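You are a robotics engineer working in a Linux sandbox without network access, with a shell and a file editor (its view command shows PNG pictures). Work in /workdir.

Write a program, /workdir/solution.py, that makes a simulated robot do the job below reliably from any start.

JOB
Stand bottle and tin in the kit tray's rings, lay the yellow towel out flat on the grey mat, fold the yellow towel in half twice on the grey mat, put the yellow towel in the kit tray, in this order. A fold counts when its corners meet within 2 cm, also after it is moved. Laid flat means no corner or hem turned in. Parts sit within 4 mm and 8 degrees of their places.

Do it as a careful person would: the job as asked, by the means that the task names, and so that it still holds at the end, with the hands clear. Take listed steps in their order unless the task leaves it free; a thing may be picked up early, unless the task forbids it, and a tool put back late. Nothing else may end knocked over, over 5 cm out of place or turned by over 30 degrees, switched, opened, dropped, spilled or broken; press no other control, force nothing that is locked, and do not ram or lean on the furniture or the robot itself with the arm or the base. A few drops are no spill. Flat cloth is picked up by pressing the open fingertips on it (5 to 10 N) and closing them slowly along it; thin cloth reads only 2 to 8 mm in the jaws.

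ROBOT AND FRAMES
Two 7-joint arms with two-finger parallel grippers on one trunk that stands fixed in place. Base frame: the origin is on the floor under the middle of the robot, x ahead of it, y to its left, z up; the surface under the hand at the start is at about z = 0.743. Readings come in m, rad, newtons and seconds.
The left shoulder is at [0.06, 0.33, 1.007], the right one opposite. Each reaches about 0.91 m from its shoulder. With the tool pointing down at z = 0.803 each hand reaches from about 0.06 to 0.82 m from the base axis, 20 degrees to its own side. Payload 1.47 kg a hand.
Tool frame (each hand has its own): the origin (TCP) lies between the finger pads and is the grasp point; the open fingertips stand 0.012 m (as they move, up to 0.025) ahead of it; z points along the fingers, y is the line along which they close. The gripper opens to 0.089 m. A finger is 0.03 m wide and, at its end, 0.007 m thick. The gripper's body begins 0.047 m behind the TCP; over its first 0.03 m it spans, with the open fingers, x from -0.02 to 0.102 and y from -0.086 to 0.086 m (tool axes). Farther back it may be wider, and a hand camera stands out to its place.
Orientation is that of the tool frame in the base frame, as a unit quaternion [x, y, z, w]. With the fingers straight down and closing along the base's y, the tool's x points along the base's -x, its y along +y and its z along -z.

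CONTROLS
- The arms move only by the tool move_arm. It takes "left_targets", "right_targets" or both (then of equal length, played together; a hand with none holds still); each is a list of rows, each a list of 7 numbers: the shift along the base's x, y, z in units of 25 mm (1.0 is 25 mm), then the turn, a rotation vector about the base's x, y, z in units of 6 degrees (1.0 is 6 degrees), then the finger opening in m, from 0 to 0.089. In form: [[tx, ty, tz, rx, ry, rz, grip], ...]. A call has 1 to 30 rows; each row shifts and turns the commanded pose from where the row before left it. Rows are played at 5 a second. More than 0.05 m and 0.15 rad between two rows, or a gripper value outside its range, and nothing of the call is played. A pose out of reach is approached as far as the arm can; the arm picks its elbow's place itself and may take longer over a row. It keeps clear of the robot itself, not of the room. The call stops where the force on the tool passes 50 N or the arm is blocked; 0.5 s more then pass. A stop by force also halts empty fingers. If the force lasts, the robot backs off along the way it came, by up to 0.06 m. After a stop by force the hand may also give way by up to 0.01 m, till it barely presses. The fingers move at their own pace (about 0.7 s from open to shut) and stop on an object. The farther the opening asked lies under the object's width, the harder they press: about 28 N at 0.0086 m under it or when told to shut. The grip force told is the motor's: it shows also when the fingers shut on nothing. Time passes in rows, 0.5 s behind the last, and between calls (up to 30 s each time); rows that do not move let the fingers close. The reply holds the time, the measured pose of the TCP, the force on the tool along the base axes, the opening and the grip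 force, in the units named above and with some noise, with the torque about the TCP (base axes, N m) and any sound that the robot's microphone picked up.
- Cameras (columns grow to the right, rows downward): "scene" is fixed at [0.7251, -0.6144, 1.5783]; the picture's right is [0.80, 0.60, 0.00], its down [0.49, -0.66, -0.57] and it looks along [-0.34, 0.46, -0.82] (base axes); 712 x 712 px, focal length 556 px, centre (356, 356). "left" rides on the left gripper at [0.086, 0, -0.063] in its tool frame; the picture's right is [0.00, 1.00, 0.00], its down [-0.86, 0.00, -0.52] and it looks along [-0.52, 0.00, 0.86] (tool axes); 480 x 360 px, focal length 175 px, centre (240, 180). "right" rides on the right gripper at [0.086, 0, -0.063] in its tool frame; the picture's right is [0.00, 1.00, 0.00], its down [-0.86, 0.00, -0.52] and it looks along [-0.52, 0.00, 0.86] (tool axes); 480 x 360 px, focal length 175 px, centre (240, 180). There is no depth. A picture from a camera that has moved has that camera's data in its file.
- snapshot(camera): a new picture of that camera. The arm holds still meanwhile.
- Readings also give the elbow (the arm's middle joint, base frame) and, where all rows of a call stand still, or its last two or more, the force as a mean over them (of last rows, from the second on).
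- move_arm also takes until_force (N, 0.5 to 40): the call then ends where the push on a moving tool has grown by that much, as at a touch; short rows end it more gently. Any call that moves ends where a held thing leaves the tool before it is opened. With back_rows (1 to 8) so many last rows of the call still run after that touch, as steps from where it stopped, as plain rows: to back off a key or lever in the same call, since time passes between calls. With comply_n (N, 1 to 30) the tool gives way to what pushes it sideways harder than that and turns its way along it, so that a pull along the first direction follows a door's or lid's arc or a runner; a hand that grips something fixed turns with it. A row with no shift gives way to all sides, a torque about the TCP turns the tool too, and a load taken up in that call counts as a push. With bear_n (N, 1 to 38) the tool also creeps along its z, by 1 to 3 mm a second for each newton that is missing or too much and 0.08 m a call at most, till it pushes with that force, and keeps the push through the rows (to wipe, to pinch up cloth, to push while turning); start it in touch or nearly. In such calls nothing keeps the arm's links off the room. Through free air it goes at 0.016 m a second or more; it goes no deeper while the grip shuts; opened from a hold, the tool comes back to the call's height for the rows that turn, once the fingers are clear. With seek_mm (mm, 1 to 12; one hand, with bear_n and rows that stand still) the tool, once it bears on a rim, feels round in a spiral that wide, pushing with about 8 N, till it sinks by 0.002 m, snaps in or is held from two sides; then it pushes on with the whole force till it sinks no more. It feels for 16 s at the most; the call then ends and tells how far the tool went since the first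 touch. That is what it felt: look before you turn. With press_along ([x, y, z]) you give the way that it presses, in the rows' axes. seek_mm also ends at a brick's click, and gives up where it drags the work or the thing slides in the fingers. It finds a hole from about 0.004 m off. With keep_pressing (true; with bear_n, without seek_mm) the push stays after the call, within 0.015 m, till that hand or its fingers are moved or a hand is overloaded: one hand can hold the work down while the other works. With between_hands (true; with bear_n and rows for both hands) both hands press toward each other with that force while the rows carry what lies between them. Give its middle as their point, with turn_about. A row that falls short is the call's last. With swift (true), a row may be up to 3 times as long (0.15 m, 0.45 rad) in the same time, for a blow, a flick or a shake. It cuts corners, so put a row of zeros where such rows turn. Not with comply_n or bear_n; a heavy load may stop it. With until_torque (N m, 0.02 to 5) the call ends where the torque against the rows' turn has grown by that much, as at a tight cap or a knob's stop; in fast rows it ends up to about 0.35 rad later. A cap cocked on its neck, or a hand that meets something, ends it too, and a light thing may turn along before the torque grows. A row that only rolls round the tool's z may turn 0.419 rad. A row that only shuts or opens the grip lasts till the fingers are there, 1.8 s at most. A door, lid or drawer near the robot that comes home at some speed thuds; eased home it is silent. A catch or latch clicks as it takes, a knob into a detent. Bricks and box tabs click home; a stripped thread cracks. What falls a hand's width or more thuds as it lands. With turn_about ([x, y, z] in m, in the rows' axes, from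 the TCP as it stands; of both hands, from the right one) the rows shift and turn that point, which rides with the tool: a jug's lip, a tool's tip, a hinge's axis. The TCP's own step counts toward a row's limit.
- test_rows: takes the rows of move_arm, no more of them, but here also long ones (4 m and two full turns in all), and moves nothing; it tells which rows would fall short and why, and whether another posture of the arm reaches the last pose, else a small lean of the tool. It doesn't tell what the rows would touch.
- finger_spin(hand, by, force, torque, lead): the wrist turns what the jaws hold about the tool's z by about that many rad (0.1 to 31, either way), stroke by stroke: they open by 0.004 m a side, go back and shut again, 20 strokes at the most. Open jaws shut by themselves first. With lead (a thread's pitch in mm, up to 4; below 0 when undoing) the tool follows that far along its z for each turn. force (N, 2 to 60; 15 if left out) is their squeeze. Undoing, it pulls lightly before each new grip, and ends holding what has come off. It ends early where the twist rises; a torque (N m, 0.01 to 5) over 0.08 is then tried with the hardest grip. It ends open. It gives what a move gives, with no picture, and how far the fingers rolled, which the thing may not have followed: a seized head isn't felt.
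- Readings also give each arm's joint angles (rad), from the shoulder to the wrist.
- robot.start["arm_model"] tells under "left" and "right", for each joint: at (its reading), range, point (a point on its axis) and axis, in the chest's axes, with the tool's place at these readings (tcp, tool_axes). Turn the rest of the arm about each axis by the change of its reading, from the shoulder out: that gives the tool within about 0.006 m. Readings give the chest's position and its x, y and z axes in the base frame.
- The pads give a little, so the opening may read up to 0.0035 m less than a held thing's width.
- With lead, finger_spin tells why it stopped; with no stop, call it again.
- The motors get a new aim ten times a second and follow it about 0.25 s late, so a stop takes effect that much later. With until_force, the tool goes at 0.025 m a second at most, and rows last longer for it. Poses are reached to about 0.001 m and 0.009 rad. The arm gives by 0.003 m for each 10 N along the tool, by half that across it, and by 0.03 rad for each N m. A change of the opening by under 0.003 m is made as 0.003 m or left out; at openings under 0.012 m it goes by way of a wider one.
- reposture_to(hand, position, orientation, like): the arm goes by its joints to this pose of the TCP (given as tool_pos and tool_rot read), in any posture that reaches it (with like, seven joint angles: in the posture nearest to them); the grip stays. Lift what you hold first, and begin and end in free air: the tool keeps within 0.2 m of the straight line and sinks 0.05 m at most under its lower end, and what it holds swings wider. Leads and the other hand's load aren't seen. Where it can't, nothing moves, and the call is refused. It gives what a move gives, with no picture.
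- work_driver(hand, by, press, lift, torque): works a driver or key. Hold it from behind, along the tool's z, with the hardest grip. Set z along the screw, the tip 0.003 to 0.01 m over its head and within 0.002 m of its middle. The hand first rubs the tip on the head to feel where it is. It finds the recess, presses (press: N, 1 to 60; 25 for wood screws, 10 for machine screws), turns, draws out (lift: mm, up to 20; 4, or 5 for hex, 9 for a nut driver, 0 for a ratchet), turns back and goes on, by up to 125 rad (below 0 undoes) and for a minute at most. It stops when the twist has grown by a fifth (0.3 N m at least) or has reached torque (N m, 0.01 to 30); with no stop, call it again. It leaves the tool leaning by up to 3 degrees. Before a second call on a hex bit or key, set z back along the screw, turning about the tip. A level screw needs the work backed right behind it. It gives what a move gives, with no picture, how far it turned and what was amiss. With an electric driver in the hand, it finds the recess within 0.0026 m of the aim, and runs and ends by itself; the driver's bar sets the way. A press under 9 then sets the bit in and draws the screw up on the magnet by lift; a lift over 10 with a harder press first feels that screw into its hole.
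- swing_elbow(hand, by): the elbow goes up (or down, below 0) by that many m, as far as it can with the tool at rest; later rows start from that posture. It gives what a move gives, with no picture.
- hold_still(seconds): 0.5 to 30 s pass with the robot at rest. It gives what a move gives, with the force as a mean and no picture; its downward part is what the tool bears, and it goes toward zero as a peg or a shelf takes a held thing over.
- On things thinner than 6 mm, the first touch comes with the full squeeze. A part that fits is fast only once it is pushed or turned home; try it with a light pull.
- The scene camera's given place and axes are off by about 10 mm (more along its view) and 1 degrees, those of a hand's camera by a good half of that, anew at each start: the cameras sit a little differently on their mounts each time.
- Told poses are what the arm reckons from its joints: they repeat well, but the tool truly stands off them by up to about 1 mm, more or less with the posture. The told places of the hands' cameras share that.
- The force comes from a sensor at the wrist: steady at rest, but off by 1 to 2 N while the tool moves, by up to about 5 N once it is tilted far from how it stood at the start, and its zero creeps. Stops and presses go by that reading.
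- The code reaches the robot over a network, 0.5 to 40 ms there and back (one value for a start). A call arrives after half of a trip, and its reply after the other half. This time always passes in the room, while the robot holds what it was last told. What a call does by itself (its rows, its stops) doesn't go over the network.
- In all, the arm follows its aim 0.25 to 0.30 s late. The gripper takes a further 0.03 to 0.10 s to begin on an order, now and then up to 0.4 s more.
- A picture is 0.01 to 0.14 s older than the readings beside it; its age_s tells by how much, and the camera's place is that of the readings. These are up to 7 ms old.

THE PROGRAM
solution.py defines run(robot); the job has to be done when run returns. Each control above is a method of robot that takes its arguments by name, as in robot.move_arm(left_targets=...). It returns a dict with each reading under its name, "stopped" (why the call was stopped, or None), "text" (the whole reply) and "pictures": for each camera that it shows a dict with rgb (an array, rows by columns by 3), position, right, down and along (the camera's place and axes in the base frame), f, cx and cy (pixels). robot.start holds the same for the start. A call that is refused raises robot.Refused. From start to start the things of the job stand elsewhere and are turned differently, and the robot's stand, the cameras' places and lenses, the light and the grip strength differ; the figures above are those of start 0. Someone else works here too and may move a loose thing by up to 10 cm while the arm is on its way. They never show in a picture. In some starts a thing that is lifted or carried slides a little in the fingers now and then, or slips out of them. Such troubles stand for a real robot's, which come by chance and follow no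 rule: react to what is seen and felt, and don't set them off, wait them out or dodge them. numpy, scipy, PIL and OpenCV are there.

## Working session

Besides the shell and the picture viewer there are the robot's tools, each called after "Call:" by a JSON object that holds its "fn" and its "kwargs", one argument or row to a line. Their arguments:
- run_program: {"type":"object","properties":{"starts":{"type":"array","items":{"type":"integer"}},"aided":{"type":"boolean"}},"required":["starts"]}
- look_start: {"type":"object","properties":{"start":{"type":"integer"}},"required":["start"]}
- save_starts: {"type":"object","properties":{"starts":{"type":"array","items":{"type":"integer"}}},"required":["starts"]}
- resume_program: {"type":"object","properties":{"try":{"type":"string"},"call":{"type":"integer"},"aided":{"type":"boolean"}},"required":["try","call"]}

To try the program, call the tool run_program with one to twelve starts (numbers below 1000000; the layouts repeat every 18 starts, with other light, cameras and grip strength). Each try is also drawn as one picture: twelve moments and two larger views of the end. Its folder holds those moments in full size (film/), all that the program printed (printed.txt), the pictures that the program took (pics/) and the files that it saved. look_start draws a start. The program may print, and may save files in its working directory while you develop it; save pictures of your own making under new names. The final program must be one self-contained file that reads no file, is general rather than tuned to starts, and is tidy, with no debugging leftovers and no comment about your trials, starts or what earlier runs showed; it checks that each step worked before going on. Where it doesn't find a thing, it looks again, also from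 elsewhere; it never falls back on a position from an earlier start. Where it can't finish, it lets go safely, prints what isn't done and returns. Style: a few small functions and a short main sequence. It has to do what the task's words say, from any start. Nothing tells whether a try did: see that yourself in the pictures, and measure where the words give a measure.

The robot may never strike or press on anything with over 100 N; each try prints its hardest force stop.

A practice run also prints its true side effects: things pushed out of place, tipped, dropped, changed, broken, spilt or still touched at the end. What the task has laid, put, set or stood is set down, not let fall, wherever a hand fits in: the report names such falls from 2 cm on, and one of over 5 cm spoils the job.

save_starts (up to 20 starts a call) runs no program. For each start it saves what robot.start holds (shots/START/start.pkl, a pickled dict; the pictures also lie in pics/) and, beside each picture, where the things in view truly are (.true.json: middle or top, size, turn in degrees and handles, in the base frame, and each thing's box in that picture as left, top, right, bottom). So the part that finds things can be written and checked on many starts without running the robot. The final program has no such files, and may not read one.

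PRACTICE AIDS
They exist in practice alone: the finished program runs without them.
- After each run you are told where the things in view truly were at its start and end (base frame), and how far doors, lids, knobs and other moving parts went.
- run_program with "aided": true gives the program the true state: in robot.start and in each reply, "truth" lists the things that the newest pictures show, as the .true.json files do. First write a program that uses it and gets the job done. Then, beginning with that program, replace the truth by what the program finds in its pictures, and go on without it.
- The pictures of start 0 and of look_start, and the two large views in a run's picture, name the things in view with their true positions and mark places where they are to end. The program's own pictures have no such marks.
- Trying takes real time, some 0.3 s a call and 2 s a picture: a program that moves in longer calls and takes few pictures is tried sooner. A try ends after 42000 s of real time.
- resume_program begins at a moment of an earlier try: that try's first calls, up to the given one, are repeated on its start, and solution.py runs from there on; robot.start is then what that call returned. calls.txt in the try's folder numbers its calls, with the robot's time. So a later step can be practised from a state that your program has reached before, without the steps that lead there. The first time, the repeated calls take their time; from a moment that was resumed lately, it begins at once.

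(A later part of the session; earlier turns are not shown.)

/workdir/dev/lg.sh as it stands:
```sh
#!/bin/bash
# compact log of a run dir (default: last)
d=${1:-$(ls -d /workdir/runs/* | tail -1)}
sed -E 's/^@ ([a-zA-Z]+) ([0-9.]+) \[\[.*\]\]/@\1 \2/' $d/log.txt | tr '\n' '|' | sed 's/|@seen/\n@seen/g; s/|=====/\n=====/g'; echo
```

```bash
cd /workdir && cat src/e_towel.py
```

```text
# ---------------------------------------------------------------- handling the towel

def tips(xy, z, yaw, lean=(0, 0), grip=None):
    """The waypoint that puts the fingertips at a place, swung by the lean along the base's x and y."""
    pitch, roll = np.dot(lean, heading([yaw, yaw + 90]))
    return pose(np.array([*xy, z]) - turned(yaw, pitch, roll).apply([0, 0, TIP]), yaw, pitch, roll, grip)


def lean_to(hand, xy, z=MAT_Z):
    """The least forward lean with which the hand's wrist stays within its reach."""
    return np.array([next((lean for lean in range(0, 54, 2) if reaches(hand, [*xy, z], turned(0, lean))), 54), 0])


def tip_of(rig, hand):
    return (rig.pos(hand) + rig.rot(hand).apply([0, 0, TIP]))[:2]


def shifted(rig, hand, xy=(0, 0), z=0.0, grip=None):
    return pose(rig.pos(hand) + [*xy, z], grip=grip)


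def has_cloth(rig, *hands):
    return all(rig.gap(h) > 0.001 for h in hands)


def bearing_down(rig, ways, push, **options):
    return rig.move(ways, bear_n=push, press_along=[0, 0, -1], **options)


def touch_down(rig, spots, grip, push):
    """Presses the fingertips on the cloth. spots: hand -> (place, yaw)."""
    def at(z):
        return {h: [tips(xy, z, yaw, lean_to(h, xy), grip)] for h, (xy, yaw) in spots.items()}

    if not rig.move(at(0.785), step=0.03):
        return False
    rig.move(at(0.747), until_force=6)
    bearing_down(rig, {h: [pose()] * 4 for h in spots}, push)
    return True


def shutting(opening):
    return [pose(grip=g) for g in (*np.linspace(opening, 0.013, 4)[1:], 0, 0)]


def pinch(rig, spots, opening=0.04):
    """Presses the open fingertips on the cloth and shuts them slowly; True if all the hands hold it."""
    for width in (opening, opening + 0.012):
        if not touch_down(rig, spots, width, 7):
            return False
        bearing_down(rig, {h: shutting(width) for h in spots}, 7)
        log("pinch", [(h, rig.gap(h)) for h in spots])
        spots = {h: spot for h, spot in spots.items() if not has_cloth(rig, h)}
        if not spots:
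            return True
        rig.move({h: [shifted(rig, h, z=0.04)] for h in spots})
    return False


def draping(end, way, length):
    """Places and heights that lay a hanging cloth of that length down along a way, with the held edge at the end."""
    path = ((length, length + 0.012), (length - 0.02, length - 0.03), (0.065, 0.06), (0.025, 0.022), (0, 0.008))
    return [(end - way * back, MAT_Z + 0.002 + height) for back, height in path]


class Hold:
    """Both hands holding the cloth, on a line that runs from the right hand to the left one."""

    def __init__(self, rig, splay=0):
        left, right = (tip_of(rig, h) for h in HANDS)
        self.rig, self.splay = rig, splay
        self.middle, self.width = (left + right) / 2, np.linalg.norm(left - right)
        self.line = nearest_turn(bearing(left - right), 90)
        self.yaws = {h: 180 * round((rig.state(h)[3] - self.line) / 180) for h in HANDS}

    def carry(self, path, line=None, step=0.03):
        """Takes the middle of the line through places and heights; True if both hands still hold the cloth."""
        self.line = self.line if line is None else line
        ways = {h: [] for h in HANDS}
        for self.middle, self.height in path:
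            out = {h: SIDE[h] * heading(self.line) for h in HANDS}
            ends = {h: self.middle + out[h] * self.width / 2 for h in HANDS}
            lean = np.max([lean_to(h, ends[h], self.height) for h in HANDS], 0)
            for h in HANDS:
                ways[h].append(tips(ends[h], self.height, self.yaws[h] + self.line, lean - self.splay * out[h]))
        self.rig.move(ways, step=step)
        return has_cloth(self.rig, *HANDS)

    def drape(self, end, way, line, run):
        """Lifts the cloth till it hangs doubled, and draws it out on the mat with the fold leading."""
        path = ((run, 0.17), (run - 0.02, 0.125), (run - 0.10, 0.06), (run - 0.15, 0.028), (0.02, 0.02), (0, 0.01))
        path = [(end - way * back, MAT_Z + height) for back, height in path]
        self.carry([(self.middle, 0.83), (self.middle, path[0][1])])
        self.carry(path[:1], line)
        if OPT["taut"] and self.width > 0.2: self.pull_taut()
        log("gaps", self.rig.gap("left"), self.rig.gap("right")); mark(self.rig, "hanging"); self.rig.look("left"); self.rig.look("right")
        self.carry(path[1:], step=0.025)

    def pull_taut(self):
        def tension():
            return (self.rig.force("right") - self.rig.force("left"))[:2] @ heading(self.line) / 2

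        slack = tension()
        while self.width < 0.36 and tension() < slack + 1.0 and has_cloth(self.rig, *HANDS):
            self.width += 0.006
            self.carry([(self.middle, self.height)])
        log("taut", self.width, tension() - slack)
        self.width -= 0.004


def withdraw(rig, *hands, height=0.12):
    """Opens the jaws a little and lifts the hands off the cloth."""
    rig.move({h: [pose(grip=0.03), shifted(rig, h, z=height)] for h in hands}, step=0.02)


def choose_corners(line, corners, crumpled):
    """The two neighbouring corners that are most surely true ones and can be reached, as hand -> (corner, its two hems),
    and the hand that is ahead on the outline. The hem that was last held, and so is crumpled, is shunned."""
    choices = []
    for a in corners:
        for b in corners:
            hem, span = (b.run - a.run) % (len(line) * 0.001), np.linalg.norm(a.xy - b.xy)
            for first, second in (HANDS, HANDS[::-1]):
                choice = {first: (a.xy, *a.arms), second: (b.xy, *b.arms[::-1])}
                askew = abs(nearest_turn(bearing(choice["left"][0] - choice["right"][0]), 90) - 90)
                far = max(distance(h, choice[h][0]) for h in HANDS)
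                if span > 0.1 and hem < len(line) * 0.0005 and askew < 110 and far < 0.74:
                    forward = 1 if first == "right" else -1
                    doubt = a.doubt + b.doubt + abs(hem - 0.28) / 0.04 + askew / 90 + 4 * (forward == crumpled) - forward / 4
                    choices.append((doubt, choice, forward))
    return min(choices, key=lambda choice: choice[0], default=(0, None, 0))[1:]


def take_corners(rig, table, choice):
    """Pinches one corner, draws it away to make room, and pinches the other. Gives the hold, or None."""
    chord = nearest_turn(bearing(choice["left"][0] - choice["right"][0]), 90)
    first, second = HANDS if chord < 90 else HANDS[::-1]
    yaws = {"left": 180, "right": -180} if first == "left" else {"left": 0, "right": -360}
    apart = SIDE[first] * heading(chord)

    def spot(hand, corner, hem, side):
        along = bearing(across(side))
        place = corner + 0.014 * hem + 0.033 * side
        place += table.axes[:, 0] * max(0, -0.18 - table.local(place)[0])
        return place, yaws[hand] + np.clip(nearest_turn(along, chord, 180), chord - 40, chord + 40)

    spots = {h: spot(h, *choice[h]) for h in HANDS}
    room = max(0, 0.225 - np.linalg.norm(spots[first][0] - spots[second][0]))
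    waiting = np.maximum(spots[second][0] - (room + 0.04) * apart, [0.22, -1])
    rig.fly_both({first: tips(spots[first][0], 0.88, spots[first][1], lean_to(first, spots[first][0], 0.88), OPEN),
                  second: tips(waiting, 0.88, yaws[second] + chord, lean_to(second, waiting, 0.88), OPEN)})
    if not pinch(rig, {first: spots[first]}, 0.042):
        return None
    place = spots[first][0] + room * apart
    rig.go(first, tips(place, 0.775, yaws[first] + chord, lean_to(first, place, 0.775)), step=0.02)
    corner = choice[second][0]
    rig.go(second, tips(corner - 0.01 * apart, 0.86, yaws[second] + chord, lean_to(second, corner, 0.86)))
    view = rig.look(second)
    line, _ = outline_in(view, corner, MAT_Z)
    again = [] if line is None else [c for c in corners_of(view, line, MAT_Z) if np.linalg.norm(c.xy - corner) < 0.09]
    if again:
        best = min(again, key=lambda c: c.doubt + np.linalg.norm(c.xy - corner) / 0.02)
        log("again", best.xy - corner, best.doubt)
        turn = 1 if choice[second][1] @ across(choice[second][2]) < 0 else -1
        spots[second] = spot(second, best.xy, *best.arms[::turn])
        room = 0.21 - np.linalg.norm(spots[second][0] - place)
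        if room > 0:
            place += room * apart
            rig.go(first, tips(place, 0.775, yaws[first] + chord, lean_to(first, place, 0.775)), step=0.02)
    return Hold(rig) if pinch(rig, {second: spots[second]}, 0.042) else None


def shake_out(rig, table, choice, forward):
    """Takes the towel by two corners, lets it hang and lays it out on the mat. The held hem stays crumpled."""
    hold = take_corners(rig, table, choice)
    if hold:
        way = forward * table.axes[:, 0]
        hold.carry([(hold.middle, 0.86), (hold.middle, 1.03)])
        hold.carry([(table.at(-0.08, 0), 1.04)], table.turn + 90)
        hold.pull_taut()
        hold.carry(draping(table.middle + (OPT["land"] if forward > 0 else 0.11) * way, way, 0.28), step=0.025)
    withdraw(rig, *HANDS)


def take_sides(rig, ends):
    """Pinches two opposite hems at these places. Gives the hold, or None."""
    line = nearest_turn(bearing(ends["left"] - ends["right"]), 90)
    yaws = {"left": 180 * (line < 135), "right": -360}
    spots = {h: (ends[h] - SIDE[h] * 0.014 * heading(line), yaws[h] + line) for h in HANDS}
    rig.fly_both({h: tips(xy, 0.88, yaw, lean_to(h, xy, 0.88), 0.04) for h, (xy, yaw) in spots.items()})
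    return Hold(rig) if pinch(rig, spots) else None


def lay_flat(rig, table, choice, forward):
    """Takes the towel a quarter of the way in from a smooth hem. The rest trails out flat, and the
    smooth hem is set down at its place; some slack is left between them."""
    inward = unit(sum(choice[h][2] for h in HANDS))
    hold = take_sides(rig, {h: choice[h][0] + inward * TOWEL / 4 for h in HANDS})
    if hold:
        way = forward * table.axes[:, 0]
        path = ((-0.13, 0.235), (-0.11, 0.18), (0.06, 0.09), (0.135, 0.078), (0.135, 0.058), (0.12, 0.04), (0.085, 0.012))
        path = [(table.middle + ahead * way, MAT_Z + height) for ahead, height in path]
        hold.carry([(hold.middle, 0.85), (hold.middle, path[0][1])])
        hold.carry(path[:1], table.turn + 90)
        hold.pull_taut()
        hold.carry(path[1:4], step=0.025)
        hold.carry(path[4:], step=0.012)
        mark(rig, "laid")
    withdraw(rig, *HANDS)


def iron(rig, table, sheet):
    """Presses on the near and the far hem and draws them apart, each to its place on the mat."""
    way, slack = unit(sheet.far - sheet.near), TOWEL + 0.012 - sheet.size[0]
    first = np.clip((sheet.near - table.middle) @ way + TOWEL / 2, 0, slack)
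    spots = {"left": sheet.near + 0.02 * way, "right": sheet.far - 0.02 * way}
    log("IRON", sheet.size, first, slack - first)

    def at(z, grip=None):
        return {h: tips(spots[h], z, bearing(way) - 180 * (h == "right"), 8 * SIDE[h] * way, grip) for h in HANDS}

    rig.fly_both({h: goal + [-0.03 * SIDE[h], 0, 0, 0, 0, 0, 0] for h, goal in at(0.86, 0.06).items()})
    rig.move({h: [goal] for h, goal in at(0.765).items()}, step=0.03)
    rig.move({h: [goal] for h, goal in at(0.74).items()}, until_force=4)
    shifts = {"left": -first * way, "right": (slack - first) * way}
    bearing_down(rig, {h: [pose()] * 3 for h in HANDS}, 4)
    bearing_down(rig, {h: [shifted(rig, h, shifts[h])] for h in HANDS}, 4, step=0.008)
    rig.move({h: [shifted(rig, h, z=0.12)] for h in HANDS}, step=0.03)


def stroke(rig, hem, way, length):
    """Presses one open hand on the middle of a hem and draws the towel along by it."""
    place = hem - 0.02 * way
    hand = hand_for(place + way * length / 2)
    yaw = nearest_turn(bearing(way), outward(hand, place), 180)
    lean = np.maximum(lean_to(hand, place), lean_to(hand, place + way * length))
    log("STROKE", hand, hem, way * length, yaw, lean)
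    rig.park(OTHER[hand])
    rig.fly(hand, tips(place, 0.85, yaw, lean, OPEN))
    rig.go(hand, tips(place, 0.76, yaw, lean), step=0.03)
    rig.go(hand, tips(place, 0.72, yaw, lean), until_force=4)
    bearing_down(rig, {hand: [pose(), shifted(rig, hand, way * length)]}, 4, step=0.01)
    rig.go(hand, shifted(rig, hand, z=0.1))


def lies_flat(table, sheet):
    log("flat?", sheet.size, sheet.flaw, table.local(sheet.middle), bearing(sheet.far - sheet.near))
    return sheet.size.min() > TOWEL - 0.002 and sheet.flaw < 0.007


def by_hem(sheet, forward):
    """The near or the far hem's corners, in the form that choose_corners gives."""
    right, far_right, far_left, left = sheet.corners
    ends = {"left": (left, right, far_left), "right": (right, left, far_right)} if forward < 0 else \
           {"left": (far_left, far_right, left), "right": (far_right, far_left, right)}
    return {h: (a, unit(b - a), unit(c - a)) for h, (a, b, c) in ends.items()}


def spread(rig, table, near):
    """Shakes out, lays and irons the towel till it lies flat on the mat; gives its sides."""
    script, rolled = list(OPT["script"]), 0
    for _ in range(11):
        view, line = see_towel(rig, table, near)
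        mark(rig, "seen")
        sheet, near = Sheet(line), table.middle
        flat, off = lies_flat(table, sheet), table.local(sheet.middle)
        ways = {"x": unit(sheet.far - sheet.near), "y": unit(sheet.left - sheet.right)}
        hems = {("x", 1): sheet.far, ("x", -1): sheet.near, ("y", 1): sheet.left, ("y", -1): sheet.right}
        if flat and np.abs(off).max() < 0.022:
            return sheet
        if not rolled or sheet.flaw > 0.035 or sheet.size[1] < 0.24:
            choice, rolled = choose_corners(line, corners_of(view, line, MAT_Z), rolled)
            if choice is None:
                raise Trouble("no corners")
            log("SHAKE", [choice[h][0] for h in HANDS], rolled)
            shake_out(rig, table, choice, rolled)
            continue
        if not script and not flat:
            break
        op = ("c" if abs(off[0]) > abs(off[1]) else "d") if flat else script.pop(0)
        log("OP", op)
        if op in "xS":
            sign = -rolled if op == "x" else rolled
            stroke(rig, hems["x", sign], sign * ways["x"], 0.085 if op == "x" else TOWEL + 0.02 - sheet.size[0])
        elif op == "y":
            stroke(rig, sheet.left, ways["y"], 0.08)
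        elif op in "cd":
            k = "cd".index(op)
            sign = -1 if off[k] > 0 else 1
            stroke(rig, hems["xy"[k], sign], sign * ways["xy"[k]], abs(off[k]) + 0.003)
        elif op in "KL":
            rolled = -rolled
            (shake_out if op == "K" else lay_flat)(rig, table, by_hem(sheet, rolled), rolled)
        elif op == "I":
            iron(rig, table, sheet)
    if sheet.size.min() > 0.28 and np.abs(off).max() < 0.03:
        return sheet
    raise Trouble("the towel does not lie flat")


def fold_across(rig, table, sheet):
    """Lifts the flat towel by both ends of its middle line, so that it hangs doubled, and lays it down again."""
    hold = take_sides(rig, {"left": sheet.left, "right": sheet.right})
    if hold:
        fold = max(table.tray[0] - table.middle[0] + TOWEL / 4, 0.47 - table.middle[0], 0)
        hold.drape(table.at(min(fold, 0.12), 0), table.axes[:, 0], table.turn + 90, OPT["run1"])
    withdraw(rig, *HANDS)


def hem_at(view, place, inward):
    """Where the towel's edge is, near a place."""
    places = place + np.linspace(-0.01, 0.01, 5)[:, None] * across(inward)
    offsets = edges(view, places, -inward[None], MAT_Z + 0.002, 0.01, yellowness)
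    return place - inward * np.median(np.nan_to_num(offsets))


def fold_along(rig, table, sheet):
    """Lifts the doubled towel by its middle line. A pinch takes only the layer that it touches, so the left hand
    first pushes the upper hem back a little and then tips its fingers' corners onto the lower one."""
    way, opening = across(unit(sheet.right - sheet.left)), OPT["g"]

    def corner_at(hand, xy, z, lean):
        inward, (back, up) = SIDE[hand] * way, 0.015 * heading(lean)
        return tips(xy + back * inward, z + up, bearing(way) - 180 * (hand == "right"), lean * inward, opening)

    def touch(hand, xy, lean):
        rig.go(hand, corner_at(hand, xy, 0.76, lean), step=0.02)
        rig.go(hand, corner_at(hand, xy, 0.74, lean), until_force=3, step=0.004)

    rig.fly_both({"left": corner_at("left", sheet.near - 0.01 * way, 0.80, 0),
                  "right": corner_at("right", sheet.far + 0.03 * way, 0.84, 10)})
    hem = hem_at(rig.look("left"), sheet.near, way) + 0.002 * way
    touch("left", hem - OPT["drag"] * way, 0)
    bearing_down(rig, {"left": [pose(), shifted(rig, "left", OPT["drag"] * way)]}, 4, step=0.004)
    bearing_down(rig, {"left": [corner_at("left", hem, rig.pos("left")[2] - TIP - 0.001, 20)]}, 4, step=0.015, turn=4)
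    rig.go("right", corner_at("right", sheet.far + 0.005 * way, 0.79, 10))
    touch("right", hem_at(rig.look("right"), sheet.far, -way) + 0.002 * way, 10)
    bearing_down(rig, {h: [pose()] * 3 + shutting(opening) for h in HANDS}, 7)
    log("pinch", rig.gap("left"), rig.gap("right")); mark(rig, "pinched"); rig.look("left"); rig.look("right")
    if has_cloth(rig, *HANDS):
        Hold(rig, 10).drape(table.at(table.local(sheet.middle)[0], -0.085), -table.axes[:, 1], table.turn + 180, 0.24)
    withdraw(rig, *HANDS)


def drag_to_tray(rig, table, sheet):
    """Nips the second fold and draws the towel over the tray's wall, so that it never hangs free."""
    way, bite, mode = unit(sheet.left - sheet.right), OPT["bite"], OPT["mode"]
    yaw, opening, lean = bearing(way) - 270, bite + 0.009, OPT["roll"] * way
    rig.fly("right", tips(sheet.right, 0.82, yaw, lean, opening))
    inner = hem_at(rig.look("right"), sheet.right, way) + bite * way
    shut = [way * (opening - p[6]) / 2 for p in shutting(opening)]
    rig.go("right", tips(inner - way * opening / 2, 0.77, yaw, lean), step=0.02)
    if mode == "pin":
        rig.go("right", tips(inner - way * opening / 2, 0.742, yaw, lean), until_force=2, step=0.004)
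        log("down", rig.pos("right"), rig.force("right")); rig.look("right")
        rig.go("right", *[shifted(rig, "right", d, 0, p[6]) for d, p in zip(shut, shutting(opening))])
    else:
        rig.go("right", tips(inner - way * opening / 2, 0.749, yaw, lean), step=0.01); rig.look("right")
        rig.go("right", *[shifted(rig, "right", d, 0, p[6]) for d, p in zip(shut, shutting(opening))])
    log("nip", rig.gap("right"), rig.pos("right"))
    if mode == "walk":
        rig.look("right")
        rig.go("right", tips(inner + 0.004 * way, 0.76, yaw), tips(inner + 0.014 * way, 0.766, yaw), step=0.008); rig.look("right")
        inner, bite = inner + 0.012 * way, bite + 0.012
        rig.go("right", pose(grip=0.018), tips(inner, 0.751, yaw), pose(grip=0), pose(), step=0.01)
        log("walked", rig.gap("right"))
    mark(rig, "nipped"); rig.look("right")
    along = heading(table.tray[2] + 90)
    end = table.in_tray(0, bite - TOWEL / 4)
    path = ((inner - 0.01 * way, 0.77), (inner - 0.05 * way, 0.795), (end + 0.17 * along, 0.795), (end + 0.05 * along, 0.79), (end + 0.02 * along, 0.765), (end, 0.753))
    ways = [tips(xy, z, table.tray[2] - 180, lean_to("right", xy)) for xy, z in path]
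    rig.go("right", *ways[:3], step=0.02)
    mark(rig, "over"); rig.look("right")
    rig.go("right", *ways[3:], step=0.02)
    mark(rig, "laid"); rig.look("right")
    withdraw(rig, "right")
```

```bash
cd /workdir && cat dev/m3.py dev/p1.py; cat dev/mock.py; cat dev/sl.sh
```

```text
def run(robot):
    import traceback
    rig = Rig(robot)
    assign(robot, PLAN)
    try:
        table = survey(rig)
        log("mat", table.middle, table.turn, tray_truth(rig))
        try:
            stand_in_rings(rig, table)
        except Exception as e:
            log("TROUBLE", traceback.format_exc()[-400:]); print("TROUBLE", e)
            rig.park("right")
            if table.tray is None:
                locate_tray(rig, table)
        log("===== spread")
        sheet = spread(rig, table, table.at(-0.05, 0.3))
        for step, near in ((fold_across, (-0.05, 0)), (fold_along, (-0.04, -0.01)), (drag_to_tray, (-0.047, -0.318))):
            log("=====", step.__name__)
            if step is drag_to_tray: locate_tray(rig, table)
            step(rig, table, sheet)
            sheet = Sheet(see_towel(rig, table, table.at(*near), MAT_Z + 0.004, 0.3)[1])
            mark(rig, "RESULT")
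            log("sheet", sheet.corners, sheet.size, sheet.flaw)
    except Trouble as e:
        print("TROUBLE", e)
BASE=dict(taut=0,run1=0.18,g=0.034,drag=0.008,land=0.10,miss=0,topple=0)
A=dict(script="xcydLI",land=0.18); B=dict(script="LIydxc"); C=dict(script="Kxcyd",land=0.18); D=dict(script="KLIyd")
T=[dict(mode="pin", bite=0.022, roll=6), dict(mode="walk", bite=0.016, roll=0), dict(mode="nip", bite=0.016, roll=0)]
BY_START={0:{**A,**T[0]},1:{**A,**T[1],'miss':[0.003,0]},13:{**A,**T[2],'taut':1},
 2:{**B,**T[0],'miss':[0,-0.003]},7:{**B,**T[1],'taut':1},12:{**B,**T[2]},
 3:{**C,**T[0],'taut':1},9:{**C,**T[1]},14:{**C,**T[2],'miss':[-0.003,0.001]},
 6:{**D,**T[0]},8:{**D,**T[1],'taut':1},4:{**D,**T[2]}}
"""A kinematic stand-in for the robot, to catch Python errors and to list commanded poses."""
import pickle, numpy as np, cv2
from scipy.spatial.transform import Rotation as R
class Mock:
    class Refused(Exception): pass
    def __init__(s,i,mat):
        s.start=pickle.load(open(f'/workdir/shots/{i}/start.pkl','rb')); s.mat=np.array(mat); s.t=0; s.poly=None; s.trace=[]
        s.p={h:np.array(s.start[h+'_tool_pos']) for h in ('left','right')}; s.r={h:R.from_quat(s.start[h+'_tool_rot']) for h in s.p}; s.g={h:.089 for h in s.p}
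        s.cam={h:(s.r[h].inv().apply(np.array(s.start['pictures'][h]['position'])-s.p[h]),s.r[h].inv().apply([s.start['pictures'][h][k] for k in ('right','down','along')])) for h in s.p}
    def reply(s):
        o=dict(stopped=None,text='',time_s=s.t)
        for h in s.p: o.update({h+'_tool_pos':s.p[h].tolist(),h+'_tool_rot':s.r[h].as_quat().tolist(),h+'_finger_gap':max(s.g[h],.003),h+'_finger_force':20,h+'_wrist_force':[0,0,0],h+'_ft_torque':[0,0,0]})
        s.trace.append([s.t,*s.p['left'],*s.p['right']]); return o
    def move_arm(s,**k):
        n={len(k[h+'_targets']) for h in s.p if h+'_targets' in k}; assert len(n)==1 and 1<=min(n)<=30,n
        for h in s.p:
            for r in k.get(h+'_targets',[]):
                assert np.isfinite(r).all() and np.linalg.norm(r[:3])*.025<=.0501 and np.radians(np.linalg.norm(r[3:6])*6)<=.1501 and 0<=r[6]<=.089,r
                s.p[h]=s.p[h]+np.array(r[:3])*.025; s.r[h]=R.from_rotvec(np.array(r[3:6])*6,degrees=True)*s.r[h]; s.g[h]=r[6]
                if 'until_force' in k: s.p[h][2]=max(s.p[h][2],.757 if r[6]>.08 else .766)
        s.t+=min(n)*.2+.5; return s.reply()
    def reposture_to(s,hand,position,orientation,like): s.p[hand]=np.array(position); s.r[hand]=R.from_quat(orientation); s.t+=2; return s.reply()
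    def hold_still(s,seconds): s.t+=seconds; return s.reply()
    def snapshot(s,camera):
        p=dict(s.start['pictures'][camera]); eye=s.p[camera]+s.r[camera].apply(s.cam[camera][0]); A=s.r[camera].apply(s.cam[camera][1])
        v,u=np.indices((360,480)); d=np.stack([(u+.5-p['cx'])/p['f'],(v+.5-p['cy'])/p['f'],np.ones(u.shape)],-1)@A
        xy=(eye+d*(.743-eye[2])/np.minimum(d[...,2:],-1e-3))[...,:2]-s.mat
        im=np.full((360,480,3),180,np.uint8); im[np.abs(xy).max(-1)<.18]=(80,87,97); im[np.abs(xy-[-.047,-.318]).max(-1)<.115]=(50,50,50)
        c,h=s.poly; im[(np.abs(xy-c)<h).all(-1)]=(220,180,50)
        p.update(rgb=im,position=eye,right=A[0],down=A[1],along=A[2]); return dict(pictures={camera:p})
#!/bin/bash
# short towel logs: sl.sh run starts...
r=$1; shift
for s in "$@"; do echo "== $s $(grep -o "'script': '[a-zA-Z]*'" /workdir/runs/${r}_start$s/log.txt)"; sed -n '/===== spread/,$p' /workdir/runs/${r}_start$s/log.txt | grep -v "^taut\|^@ laid\|^STROKE\|^IRON\|^tray" | sed -E 's/^refused.*/REF/; s/.*would meet the other arm.*/MEET/; s/.*held thing left.*/LEFT/; s/.*arm is stretched.*/FAR/; s/^(SHAKE|LAY) .* (\S+)$/\1 \2/; s/^flat\? //; s/^pinch //; s/\[\[(left|right) (\S+)\]\]/\2/; s/^again .* (\S+)$/a\1/; s/^sheet \[\[.*\]\]/sheet/' > /tmp/log.txt; /workdir/dev/lg.sh /tmp | cut -c1-${W:-330}; done
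```

```bash
cd /workdir && cat dev/dbg.py dev/plan.py dev/lg.sh dev/seen.py dev/f2.py dev/setup.py; nproc; free -g; ls runs | tail -30; dev/sl.sh 071 0 1 2 3 4 6 7 8 9 12 13 14
```

```text
LOG = open("log.txt", "w")


def fmt(a):
    if isinstance(a, str): return a
    if isinstance(a, (list, tuple)): return "[" + " ".join(fmt(x) for x in a) + "]"
    if isinstance(a, np.ndarray): return fmt(a.tolist())
    if isinstance(a, (float, np.floating)): return f"{a:.4f}".rstrip("0").replace("0.", ".") if abs(a) < 1 else f"{a:.3f}".rstrip("0") if abs(a) < 2 else f"{a:.1f}"
    return str(a)


def log(*a):
    print(*[fmt(x) for x in a], file=LOG, flush=True)


def note(rig):
    s = rig.now
    for l in s["text"].split("\n"):
        if "out of reach" in l: log("   !!", s["time_s"], l[:10], l[l.find(": row"):][:130])
    if s["stopped"] and "as much as was asked" not in s["stopped"]: log("   !! stop", s["time_s"], s["stopped"][:150])


def truth(rig, name):
    if "truth" not in rig.robot.start: return None
    for cam in ("scene", "right", "left"):
        for t in rig.robot.snapshot(camera=cam).get("truth", []):
            if name in t["name"]: return t


def true_place(rig, thing):
    ts = [t for t in rig.now.get("truth", []) if thing.name in t["name"]]
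    t = truth(rig, thing.name)
    return t and ["true", t["centre"][:2], t["foot_top_z"][0], t["tilt"]]


def show(rig, tag="", hands=HANDS):
    s = rig.now
    log(tag, "t", s["time_s"], *[f"| {h[0]} {fmt(s[h+'_tool_pos'])} F{fmt(s[h+'_wrist_force'])} gap {s[h+'_finger_gap']} {s[h+'_finger_force']}" for h in hands])


def mark(rig, tag):
    t = truth(rig, "yellow towel")
    if not t: return log("@", tag, rig.now["time_s"])
    c = np.array(t["own_corners"])
    pairs = " ".join(f"{i}{j}:{int(1000 * np.linalg.norm(c[i] - c[j]))}" for i in range(4) for j in range(i) if np.linalg.norm(c[i] - c[j]) < 0.1)
    log("@", tag, rig.now["time_s"], c, t["lies_open"], t["top_z"], pairs)


def pick_options(robot, **choices):
    rng = np.random.default_rng(int(abs(robot.start["left_tool_pos"][0] * 1e4 + robot.start["right_tool_pos"][1] * 1e7)) + SALT)
    for k, v in choices.items():
        o = v[rng.integers(len(v))]
        OPT.update(o if isinstance(o, dict) else {k: o})
    log("OPT", OPT)


OPT = {}
SALT = 0


def tray_truth(rig):
    t = truth(rig, "kit tray")
    return t and [t.get("top", t.get("centre")), t.get("yaw")]


def assign(robot, plan):
    """options by start, from a list of (left_tool_pos of the start, options)"""
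    OPT.update(min(plan, key=lambda p: np.abs(np.array(p[0]) - [*robot.start["left_tool_pos"], *robot.start["right_tool_pos"]]).max())[1])
    log("OPT", OPT)
"""plan.py mN: writes dev/plan_out.py from the dict PLAN_BY_START in dev/pN.py"""
import sys,pickle
exec(open(f'/workdir/dev/{sys.argv[1]}.py').read())
out=[]
for i,o in BY_START.items():
    s=pickle.load(open(f'/workdir/shots/{i}/start.pkl','rb')); out.append(([*s['left_tool_pos'],*s['right_tool_pos']],{**BASE,**o}))
print("PLAN =",out)
#!/bin/bash
# compact log of a run dir (default: last)
d=${1:-$(ls -d /workdir/runs/* | tail -1)}
sed -E 's/^@ ([a-zA-Z]+) ([0-9.]+) \[\[.*\]\]/@\1 \2/' $d/log.txt | tr '\n' '|' | sed 's/|@seen/\n@seen/g; s/|=====/\n=====/g'; echo
"""seen.py run_start[,..] cols width [slice]: top views of the towel (plan-rectified) at each look from high up after the survey"""
import sys
exec(open('/workdir/dev/setup.py').read())
ims=[]; cols,w=int(sys.argv[2]),int(sys.argv[3]); sl=eval('slice(%s)'%(sys.argv[4] if len(sys.argv)>4 else 'None'))
for r in sys.argv[1].split(','):
    d=glob.glob(f'/workdir/runs/{r}')[0]; V,T=setup(d); out=[]
    for v in V[12:]:
        if v.eye[2]>1.03 and abs(v.axes[2,2]+np.cos(np.radians(16.2)))<0.01:
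            line,whole=outline_in(v,v.eye[:2],MAT_Z)
            if line is None: continue
            c=(line.min(0)+line.max(0))/2; pl=Plan(c,0.38,0.38/w*0.9999)
            im=np.nan_to_num(v.colours(pl.xy,MAT_Z))[::-1,::-1].clip(0,255).astype(np.uint8).copy()
            cv2.putText(im,r.replace('start','')+' '+os.path.basename(v.picture['file'])[:5],(3,12),0,0.4,(255,0,255)); out.append(im)
    ims+=out[sl]
sheet(ims,cols)
"""f2.py run starts: the hand pictures of fold 2"""
import sys,re
exec(open('/workdir/dev/env.py').read())
ims=[]
for s in sys.argv[2].split(','):
    d=f'/workdir/runs/{sys.argv[1]}_start{s}'
    P=[p for p in pics(d,'left') if p['along'][0]>0.3 and p['position'][2]<0.92 and abs(p['right'][1])>0.9][-int(sys.argv[3]):]
    for p in P:
        im=cv2.resize(p['rgb'][120:300,130:350],None,fx=1.7,fy=1.7,interpolation=cv2.INTER_CUBIC); cv2.putText(im,s+' '+os.path.basename(p['file'])[:3],(3,14),0,0.5,(255,0,255)); ims.append(im)
sheet(ims,int(sys.argv[4]))
exec(open('/workdir/dev/env.py').read())
def log(*a): pass
def setup(d):
    """views of a run with tint and calibration"""
    i=int(d.split('start')[-1]); C=cams(i%18)
    fs=sorted([f for f in glob.glob(d+'/pics/*.png') if 'scene' not in f],key=lambda f:int(os.path.basename(f).split('_')[0]))
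    V=[View(load(f),C['left' if 'left' in os.path.basename(f) else 'right']) for f in fs]
    m=find_mat(V[2:4]); m=calibrate(V[2:12],m)
    return V,Table(m)
np.set_printoptions(suppress=True,precision=4,linewidth=170)
2
               total        used        free      shared  buff/cache   available
Mem:               3           0           3           0           0           3
Swap:              0           0           0
067_start3
068_start1
068_start13
068_start2
068_start4
068_start6
068_start9
069_start0
069_start1
069_start12
069_start13
069_start2
069_start3
069_start4
069_start6
069_start7
069_start9
070_start13
071_start0
071_start1
071_start12
071_start13
071_start14
071_start2
071_start3
071_start4
071_start6
071_start7
071_start8
071_start9
== 0 'script': 'xcydLI'
===== spread
@seen 343.6 .32 .809 10:93|[.1422 .2004] .0251 [-.0701 .2867] 5.6|SHAKE 1|.0024|a.8467|.0024
@seen 399.3 .87 .77 |[.2614 .2971] .0058 [.0648 .006] -2.8|OP x
@seen 421.1 .99 .754 |[.3001 .2931] .0074 [.0071 .0094] -3.2|OP c
@seen 442.9 .99 .754 |[.3003 .2933] .0059 [.0047 .0099] -3.3
===== fold_across|[[left .0024] [right .0024]]|gaps .0024 .0024|@hanging 464.1 .11 .923 21:20 30:7|@RESULT 479.7 .51 .756 21:14 30:5|sheet [.1486 .2973] .0068
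===== fold_along|.0048 .0053|@pinched 508.4 .46 .768 21:15 30:3|gaps .0041 .0048|@hanging 511.9 .07 .926 10:36 20:22 21:20 30:8 31:35 32:19|@RESULT 527.4 .26 .761 10:10 20:10 21:12 30:10 31:13 32:2|sheet [.151 .1557] .0065
===== drag_to_tray|down [.4081 -.1864 .7696] [. -.3 .7]|nip .0065 [.41 -.1716 .7724]|@nipped 541.8 .24 .763 10:9 20:10 21:12 30:10 31:13 32:2|@over 544.4 .22 .806 10:9 20:8 21:11 30:9 31:11 32:2|@RESULT 552.4 .27 .756 10:6 20:6 21:6 30:4 31:6 32:1|sheet [.152 .1558] .0064|
== 1 'script': 'xcydLI'
===== spread
@seen 454.8 .26 .795 10:99|[.1231 .1823] .0516 [-.0426 .3285] -1.902|SHAKE 1|.0024|a1.167|.0032
@seen 518.5 .86 .789 |[.2638 .2945] .0423 [.0651 .0078] -2.1|SHAKE -1|.004|MEET|a.6523|.0048|   !! stop 564.4 stopped in row 29 (right hand): the force on the tool passed its limit at 50 N (the readings are from after the stop); the commanded pose is now the m
@seen 574.6 .82 .804 |[.2672 .2897] .0424 [.0299 .0252] .3|SHAKE 1|.0032|a3.9|.0044
@seen 633.6 .79 .801 |[.2675 .2679] .0149 [.077 -.0106] 7.5|OP x
@seen 657.2 .77 .798 |[.2979 .2382] .0302 [.0092 -.0231] -3.2|SHAKE -1|.0056|a1.179|.0024|   !! stop 700.3 stopped in row 29 (right hand): the force on the tool passed its limit at 59 N (the readings are from after the stop); the commanded pose is now the m
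@seen 709.5 .86 .797 |[.2663 .2981] .0142 [.0235 .0063] 2.7|OP c
@seen 734.1 .86 .802 |[.2663 .2954] .0208 [.0211 .0061] 2.9|OP y
@seen 755.7 .87 .774 |[.2613 .297] .0142 [.0181 .0481] 2.4|OP d
@seen 776.9 .89 .768 |[.2606 .3004] .0105 [.0167 .036] 2.4|OP L|[[left .0024] [right .0024]]
@seen 815.6 .64 .771 |[.1898 .2963] .0102 [.0455 .001] -.4399|OP I
@seen 846.4 .85 .769 |[.2898 .2661] .0401 [.0065 .0022] -4.5|SHAKE -1|.004|a2.6|.006|   !! stop 897.0 stopped in row 29 (right hand): the force on the tool passed its limit at 51 N (the readings are from after the stop); the commanded pose is now the m|
== 2 'script': 'LIydxc'
===== spread
@seen 234.4 .35 .795 10:91|[.1546 .2038] .0404 [-.0717 .2883] 10.3|SHAKE 1|.0023|a1.513|.0023
@seen 288.1 .86 .757 |[.2598 .2959] .0092 [-.016 .0066] -4.5|OP L|[[left .0032] [right .0023]]
@seen 332.4 .64 .76 |[.1907 .2993] .0117 [-.0486 -.0004] -.6218|OP I|FAR|FAR|FAR
@seen 361.7 .91 .764 |[.2809 .2886] .0166 [-.0035 -.0002] -.8102|OP y|FAR
@seen 385.0 .89 .764 |[.2742 .2838] .0236 [-.0019 .0108] -6.1|OP d
@seen 405.2 .89 .764 |[.2741 .2848] .0225 [-.0022 .0075] -4.2|OP x
@seen 420.9 .89 .767 |[.2863 .2686] .0335 [.063 -.0045] -.5112|OP c
@seen 445.1 .93 .766 |[.3 .2742] .0111 [.0268 .0002] -4.1|
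== 3 'script': 'Kxcyd'
===== spread
@seen 183.2 .31 .801 |[.1366 .1948] .0337 [-.032 .304] -15.4|SHAKE 1|.0025|a.9807|.004|REF|FAR
@seen 243.7 .85 .758 |[.2553 .2968] .0114 [.0697 .0038] -.4749|OP K|.0035|a1.047|.0047
@seen 300.5 .9 .759 |[.2701 .2967] .0066 [.009 .0016] .3687|OP x|FAR|REF|FAR
@seen 327.4 .99 .752 |[.2972 .2923] .0091 [.0686 .0074] -2.1|OP c
@seen 348.0 .93 .769 |[.2891 .2867] .0119 [.0059 .0174] 1.722|OP y
@seen 370.7 .98 .76 |[.2912 .2981] .0086 [.0006 .0547] 3.8|OP d
@seen 392.2 .99 .751 |[.293 .3004] .014 [.003 .0064] 8.8
===== fold_across|[[left .0025] [right .0025]]|gaps .0025 .0025|@hanging 414.6 .06 .925 21:16 30:3|@RESULT 428.6 .53 .757 21:10 30:3|sheet [.1496 .2991] .0094
===== fold_along|.008 .0047|@pinched 455.1 .49 .763 21:10 30:2|MEET|gaps .004 .0047|@hanging 459.9 .07 .924 10:22 20:23 21:21 30:5 31:25 32:22|@RESULT 475.7 .26 .76 10:8 20:4 21:4 30:5 31:6 32:3|sheet [.1501 .1513] .005
===== drag_to_tray|down [.5603 -.2337 .7701] [.1 .6 1.3]|nip .0067 [.5624 -.221 .7724]|@nipped 490.8 .24 .768 10:6 20:3 21:3 30:5 31:5 32:3|@over 493.1 .21 .809 10:12 20:13 21:4 30:16 31:6 32:3|@RESULT 500.8 .25 .762 10:7 20:6 21:5 30:7 31:5 32:2|sheet [.1517 .1548] .0057|
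== 4 'script': 'KLIyd'
===== spread
@seen 207.5 .32 .803 10:99|[.1475 .1979] .0418 [-.072 .2416] .6297|SHAKE 1|.0032|a1.697|.0032
@seen 263.9 .76 .771 |[.2344 .2909] .0091 [.0161 .0498] -18.4|OP K|.|.0032|a1.279|.0044
@seen 327.3 .84 .76 |[.2596 .2879] .0124 [-.0068 .0107] 1.157|OP L|[[left .0029] [right .0036]]
@seen 369.9 .63 .759 |[.1823 .2993] .009 [.0441 .0009] -.5628|OP I|REF|FAR|FAR|FAR
@seen 397.6 .91 .764 |[.2934 .2797] .0162 [.0064 .0017] -.1653|OP y
@seen 421.0 .92 .758 |[.2834 .2955] .0141 [.0035 .0407] -6.1|OP d
@seen 440.8 .94 .758 |[.2811 .3015] .0105 [.0045 .0248] -.8988
===== fold_across|[[left .0029] [right .0023]]|gaps .0029 .0023|@hanging 466.2 .09 .925 21:12 30:5|@RESULT 481.4 .52 .763 21:4 30:20|sheet [.1466 .2996] .008
===== fold_along|.0008 .004|@pinched 507.5 .48 .765 21:5 30:16|@RESULT 522.3 .48 .763 21:5 30:16|sheet [.1469 .2822] .015
===== drag_to_tray|nip .0004 [.5164 -.169 .7734]|@nipped 534.3 .48 .763 21:9 30:16|@over 536.4 .38 .797 21:61 30:67|LEFT|@RESULT 544.2 .31 .796 30:69|sheet [.0937 .2935] .0228|
== 6 'script': 'KLIyd'

== 7 'script': 'LIydxc'
===== spread
@seen 243.8 .28 .809 |[.1214 .1943] .0329 [-.0921 .2577] -15.9|SHAKE 1|.0048|a1.225|.0024
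@seen 303.6 .88 .77 |[.2689 .2932] .0057 [-.0171 .0073] -1.8|OP L|[[left .0056] [right .0052]]
@seen 349.1 .64 .761 |[.1904 .2983] .0071 [-.0472 -.0004] -.3542|OP I|FAR
@seen 379.8 .96 .761 |[.2957 .2823] .0073 [.0057 -.001] .0153|OP y
@seen 403.1 .94 .758 |[.2811 .2949] .0155 [-.0038 .0579] -5.5|OP d
@seen 425.4 .97 .756 |[.284 .2993] .0108 [-.0052 .0411] -4.8|OP x|FAR
@seen 449.5 .98 .759 |[.2957 .2923] .0116 [.0619 .0338] -3.4|OP c
@seen 471.5 .91 .767 |[.2957 .2759] .0085 [.0042 .0406] .5068|
== 8 'script': 'KLIyd'
===== spread
@seen 205.9 .3 .797 10:84|[.1502 .1679] .0546 [-.0815 .2208] -27.9|SHAKE -1|.0023|a1.802|.0032
@seen 263.7 .88 .768 |[.2664 .2897] .0152 [.0109 .0028] .9248|OP K|.0032|a1.102|.|LEFT|.0032
@seen 326.1 .89 .76 |[.2638 .2978] .0067 [-.0164 -.0051] 3.4|OP L|[[left .0035] [right .0023]]
@seen 372.1 .63 .762 |[.1835 .2995] .0086 [-.0456 -.0005] 1.354|OP I
@seen 400.9 .94 .759 |[.2963 .2847] .0188 [.0073 .0028] .441|OP y
@seen 423.6 .97 .756 |[.286 .2979] .0079 [.0062 .051] .9485|OP d
@seen 444.9 .97 .756 |[.2888 .3009] .0085 [.0053 .0035] .6535
===== fold_across|[[left .0052] [right .0049]]|gaps .0023 .0023|@hanging 471.7 .08 .926 21:3 30:5|@RESULT 486.1 .53 .753 21:1 30:1|sheet [.149 .2984] .0051
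===== fold_along|.0029 .0043|@pinched 514.1 .49 .768 21:9 30:12|gaps .0023 .0041|@hanging 518.6 .1 .925 10:14 20:80 21:70 30:68 31:60 32:12|@RESULT 535.5 .28 .771 10:3 20:60 21:58 30:56 31:54 32:4|sheet [.1594 .1577] .0155
===== drag_to_tray|nip .0023 [.4086 -.1268 .7742]|walked .002|@nipped 558.9 .26 .775 10:5 20:56 21:56 30:55 31:56 32:6|@over 561.3 .25 .803 10:3 20:60 21:59 30:57 31:56 32:6|@RESULT 569.4 .3 .783 10:25 20:80 21:57 30:75 31:52 32:6|sheet [.1637 .1772] .0387|
== 9 'script': 'Kxcyd'
===== spread
@seen 389.6 .34 .802 10:96|[.1343 .1983] .0578 [-.0223 .2869] -11.9|SHAKE 1|.0028|a.9949|.002
@seen 444.8 .55 .776 |[.2301 .2394] .0779 [.1016 .0475] -28.2|SHAKE -1|.0045|a1.26|.0045
@seen 503.6 .78 .773 |[.2636 .2632] .011 [.0138 -.0064] -5.0|OP K|.0036|a5.5|.0076
@seen 560.1 .86 .767 |[.2712 .2832] .006 [.0607 .0043] -3.1|OP x
@seen 582.4 .97 .753 |[.3001 .2909] .0104 [-.0017 -.0007] -1.132|OP c
@seen 602.4 .98 .753 |[.3001 .2907] .0093 [-.0011 -.0008] -1.066|OP y
@seen 618.5 .99 .754 |[.2923 .2958] .0071 [.0007 .0497] -.987|OP d
@seen 639.9 .99 .757 |[.2931 .3] .0149 [.0024 .0231] -2.3
===== fold_across|[[left .0025] [right .0048]]|gaps .0025 .0025|@hanging 663.4 .1 .925 10:3 32:7|@RESULT 677.4 .53 .756 10:2 32:5|sheet [.149 .2983] .0052
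===== fold_along|.0039 .0045|@pinched 703.8 .47 .768 10:5 32:3|FAR|gaps .0036 .0039|@hanging 708.2 .07 .923 10:10 20:34 21:35 30:35 31:38 32:15|FAR|FAR|FAR|@RESULT 724.0 .21 .815 10:15 20:13 21:25 30:12 31:28 32:13|sheet [.1546 .1237] .0239
===== drag_to_tray|nip .0025 [.4863 .1706 .7737]|walked .0045|@nipped 747.5 .2 .802 10:14 20:19 21:31 30:14 31:28 32:12|@over 752.1 .36 .816 10:23 32:99|@RESULT 759.1 .38 .786 10:57 31:76|sheet [.1421 .2479] .039|
== 12 'script': 'LIydxc'
===== spread
@seen 181.3 .33 .806 10:89|[.1604 .2112] .055 [.0019 .2377] -6.0|SHAKE 1|.0023|a1.545|.0017|LEFT
@seen 238.9 .34 .796 21:95|[.2656 .1594] .0838 [-.0342 .0931] 11.4|SHAKE -1|.0059|a3.0|.0073
@seen 300.3 .31 .791 10:82 21:32|[.1511 .2387] .0393 [-.0974 -.011] 54.0|SHAKE 1|.0036|a4.0|.004
@seen 360.1 .74 .769 |[.2358 .2885] .016 [.0045 .0178] -4.6|OP L|[[left .0026] [right .]]|.0043
@seen 420.8 .58 .773 |[.1777 .2963] .0126 [-.0564 -.0144] -8.4|OP I
@seen 449.8 .91 .762 |[.2908 .2825] .0216 [.001 -.0224] -9.9|OP y
@seen 473.4 .93 .762 |[.2792 .2983] .0185 [-.0004 .0198] -8.1|OP d
@seen 495.6 .93 .758 |[.2797 .2982] .0186 [-.001 .0167] -7.2|OP x
@seen 522.1 .9 .759 |[.2887 .2838] .0185 [.0635 -.0019] -4.2|OP c
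@seen 544.1 .9 .757 |[.2889 .2837] .0165 [.0611 -.0022] -4.0|
== 13 'script': 'xcydLI'
===== spread
@seen 250.0 .33 .801 10:99|[.1594 .172] .0648 [-.0848 .2942] -36.6|SHAKE -1|.0029|a.7265|.0029
@seen 311.4 .86 .763 |[.2674 .2886] .0049 [.0046 -.0023] -.238|OP x|FAR
@seen 337.8 .95 .755 |[.2949 .2868] .0074 [.066 -.0025] .4173|OP c
@seen 361.0 .99 .756 |[.2998 .2926] .0076 [.0222 -.0021] .084|OP y|FAR
@seen 384.2 .93 .764 |[.2838 .2911] .0191 [.0113 .0441] -7.2|OP d
@seen 407.3 .99 .755 |[.2916 .3008] .0057 [.0125 .0079] -2.8|OP L|[[left .0029] [right .0045]]
@seen 448.5 .66 .76 |[.1858 .3002] .0112 [.0449 .0011] .6568|OP I|REF|FAR|FAR|FAR|FAR|FAR|FAR
@seen 476.0 .61 .76 |[.1861 .2944] .0094 [.034 .] 1.147|
== 14 'script': 'Kxcyd'
===== spread
@seen 257.5 .29 .803 |[.1252 .1878] .0506 [-.0684 .3317] -9.2|SHAKE 1|.0032|a1.239|.0048
@seen 326.6 .73 .79 |[.2586 .2504] .0104 [.0763 -.0044] 4.2|OP K|.004|a1.798|.0024
@seen 380.1 .8 .789 |[.2536 .2802] .0157 [.0013 .0001] 3.6|OP x
@seen 403.1 .81 .79 |[.2671 .2673] .0231 [.0382 .0033] 3.2|OP c
@seen 425.8 .81 .789 |[.2743 .2605] .0199 [.007 -.0027] -.6582|OP y
@seen 447.8 .84 .789 |[.2633 .2791] .0178 [.005 .0384] -3.8|OP d
@seen 469.1 .84 .789 |[.2627 .2875] .0136 [.0054 .0078] -2.6|
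```

```bash
cd /workdir && python3 dev/seen.py 071_start0,071_start1,071_start3,071_start9,071_start12,071_start13,071_start14,071_start8 8 230 0,5
```

```text
(no output)
```

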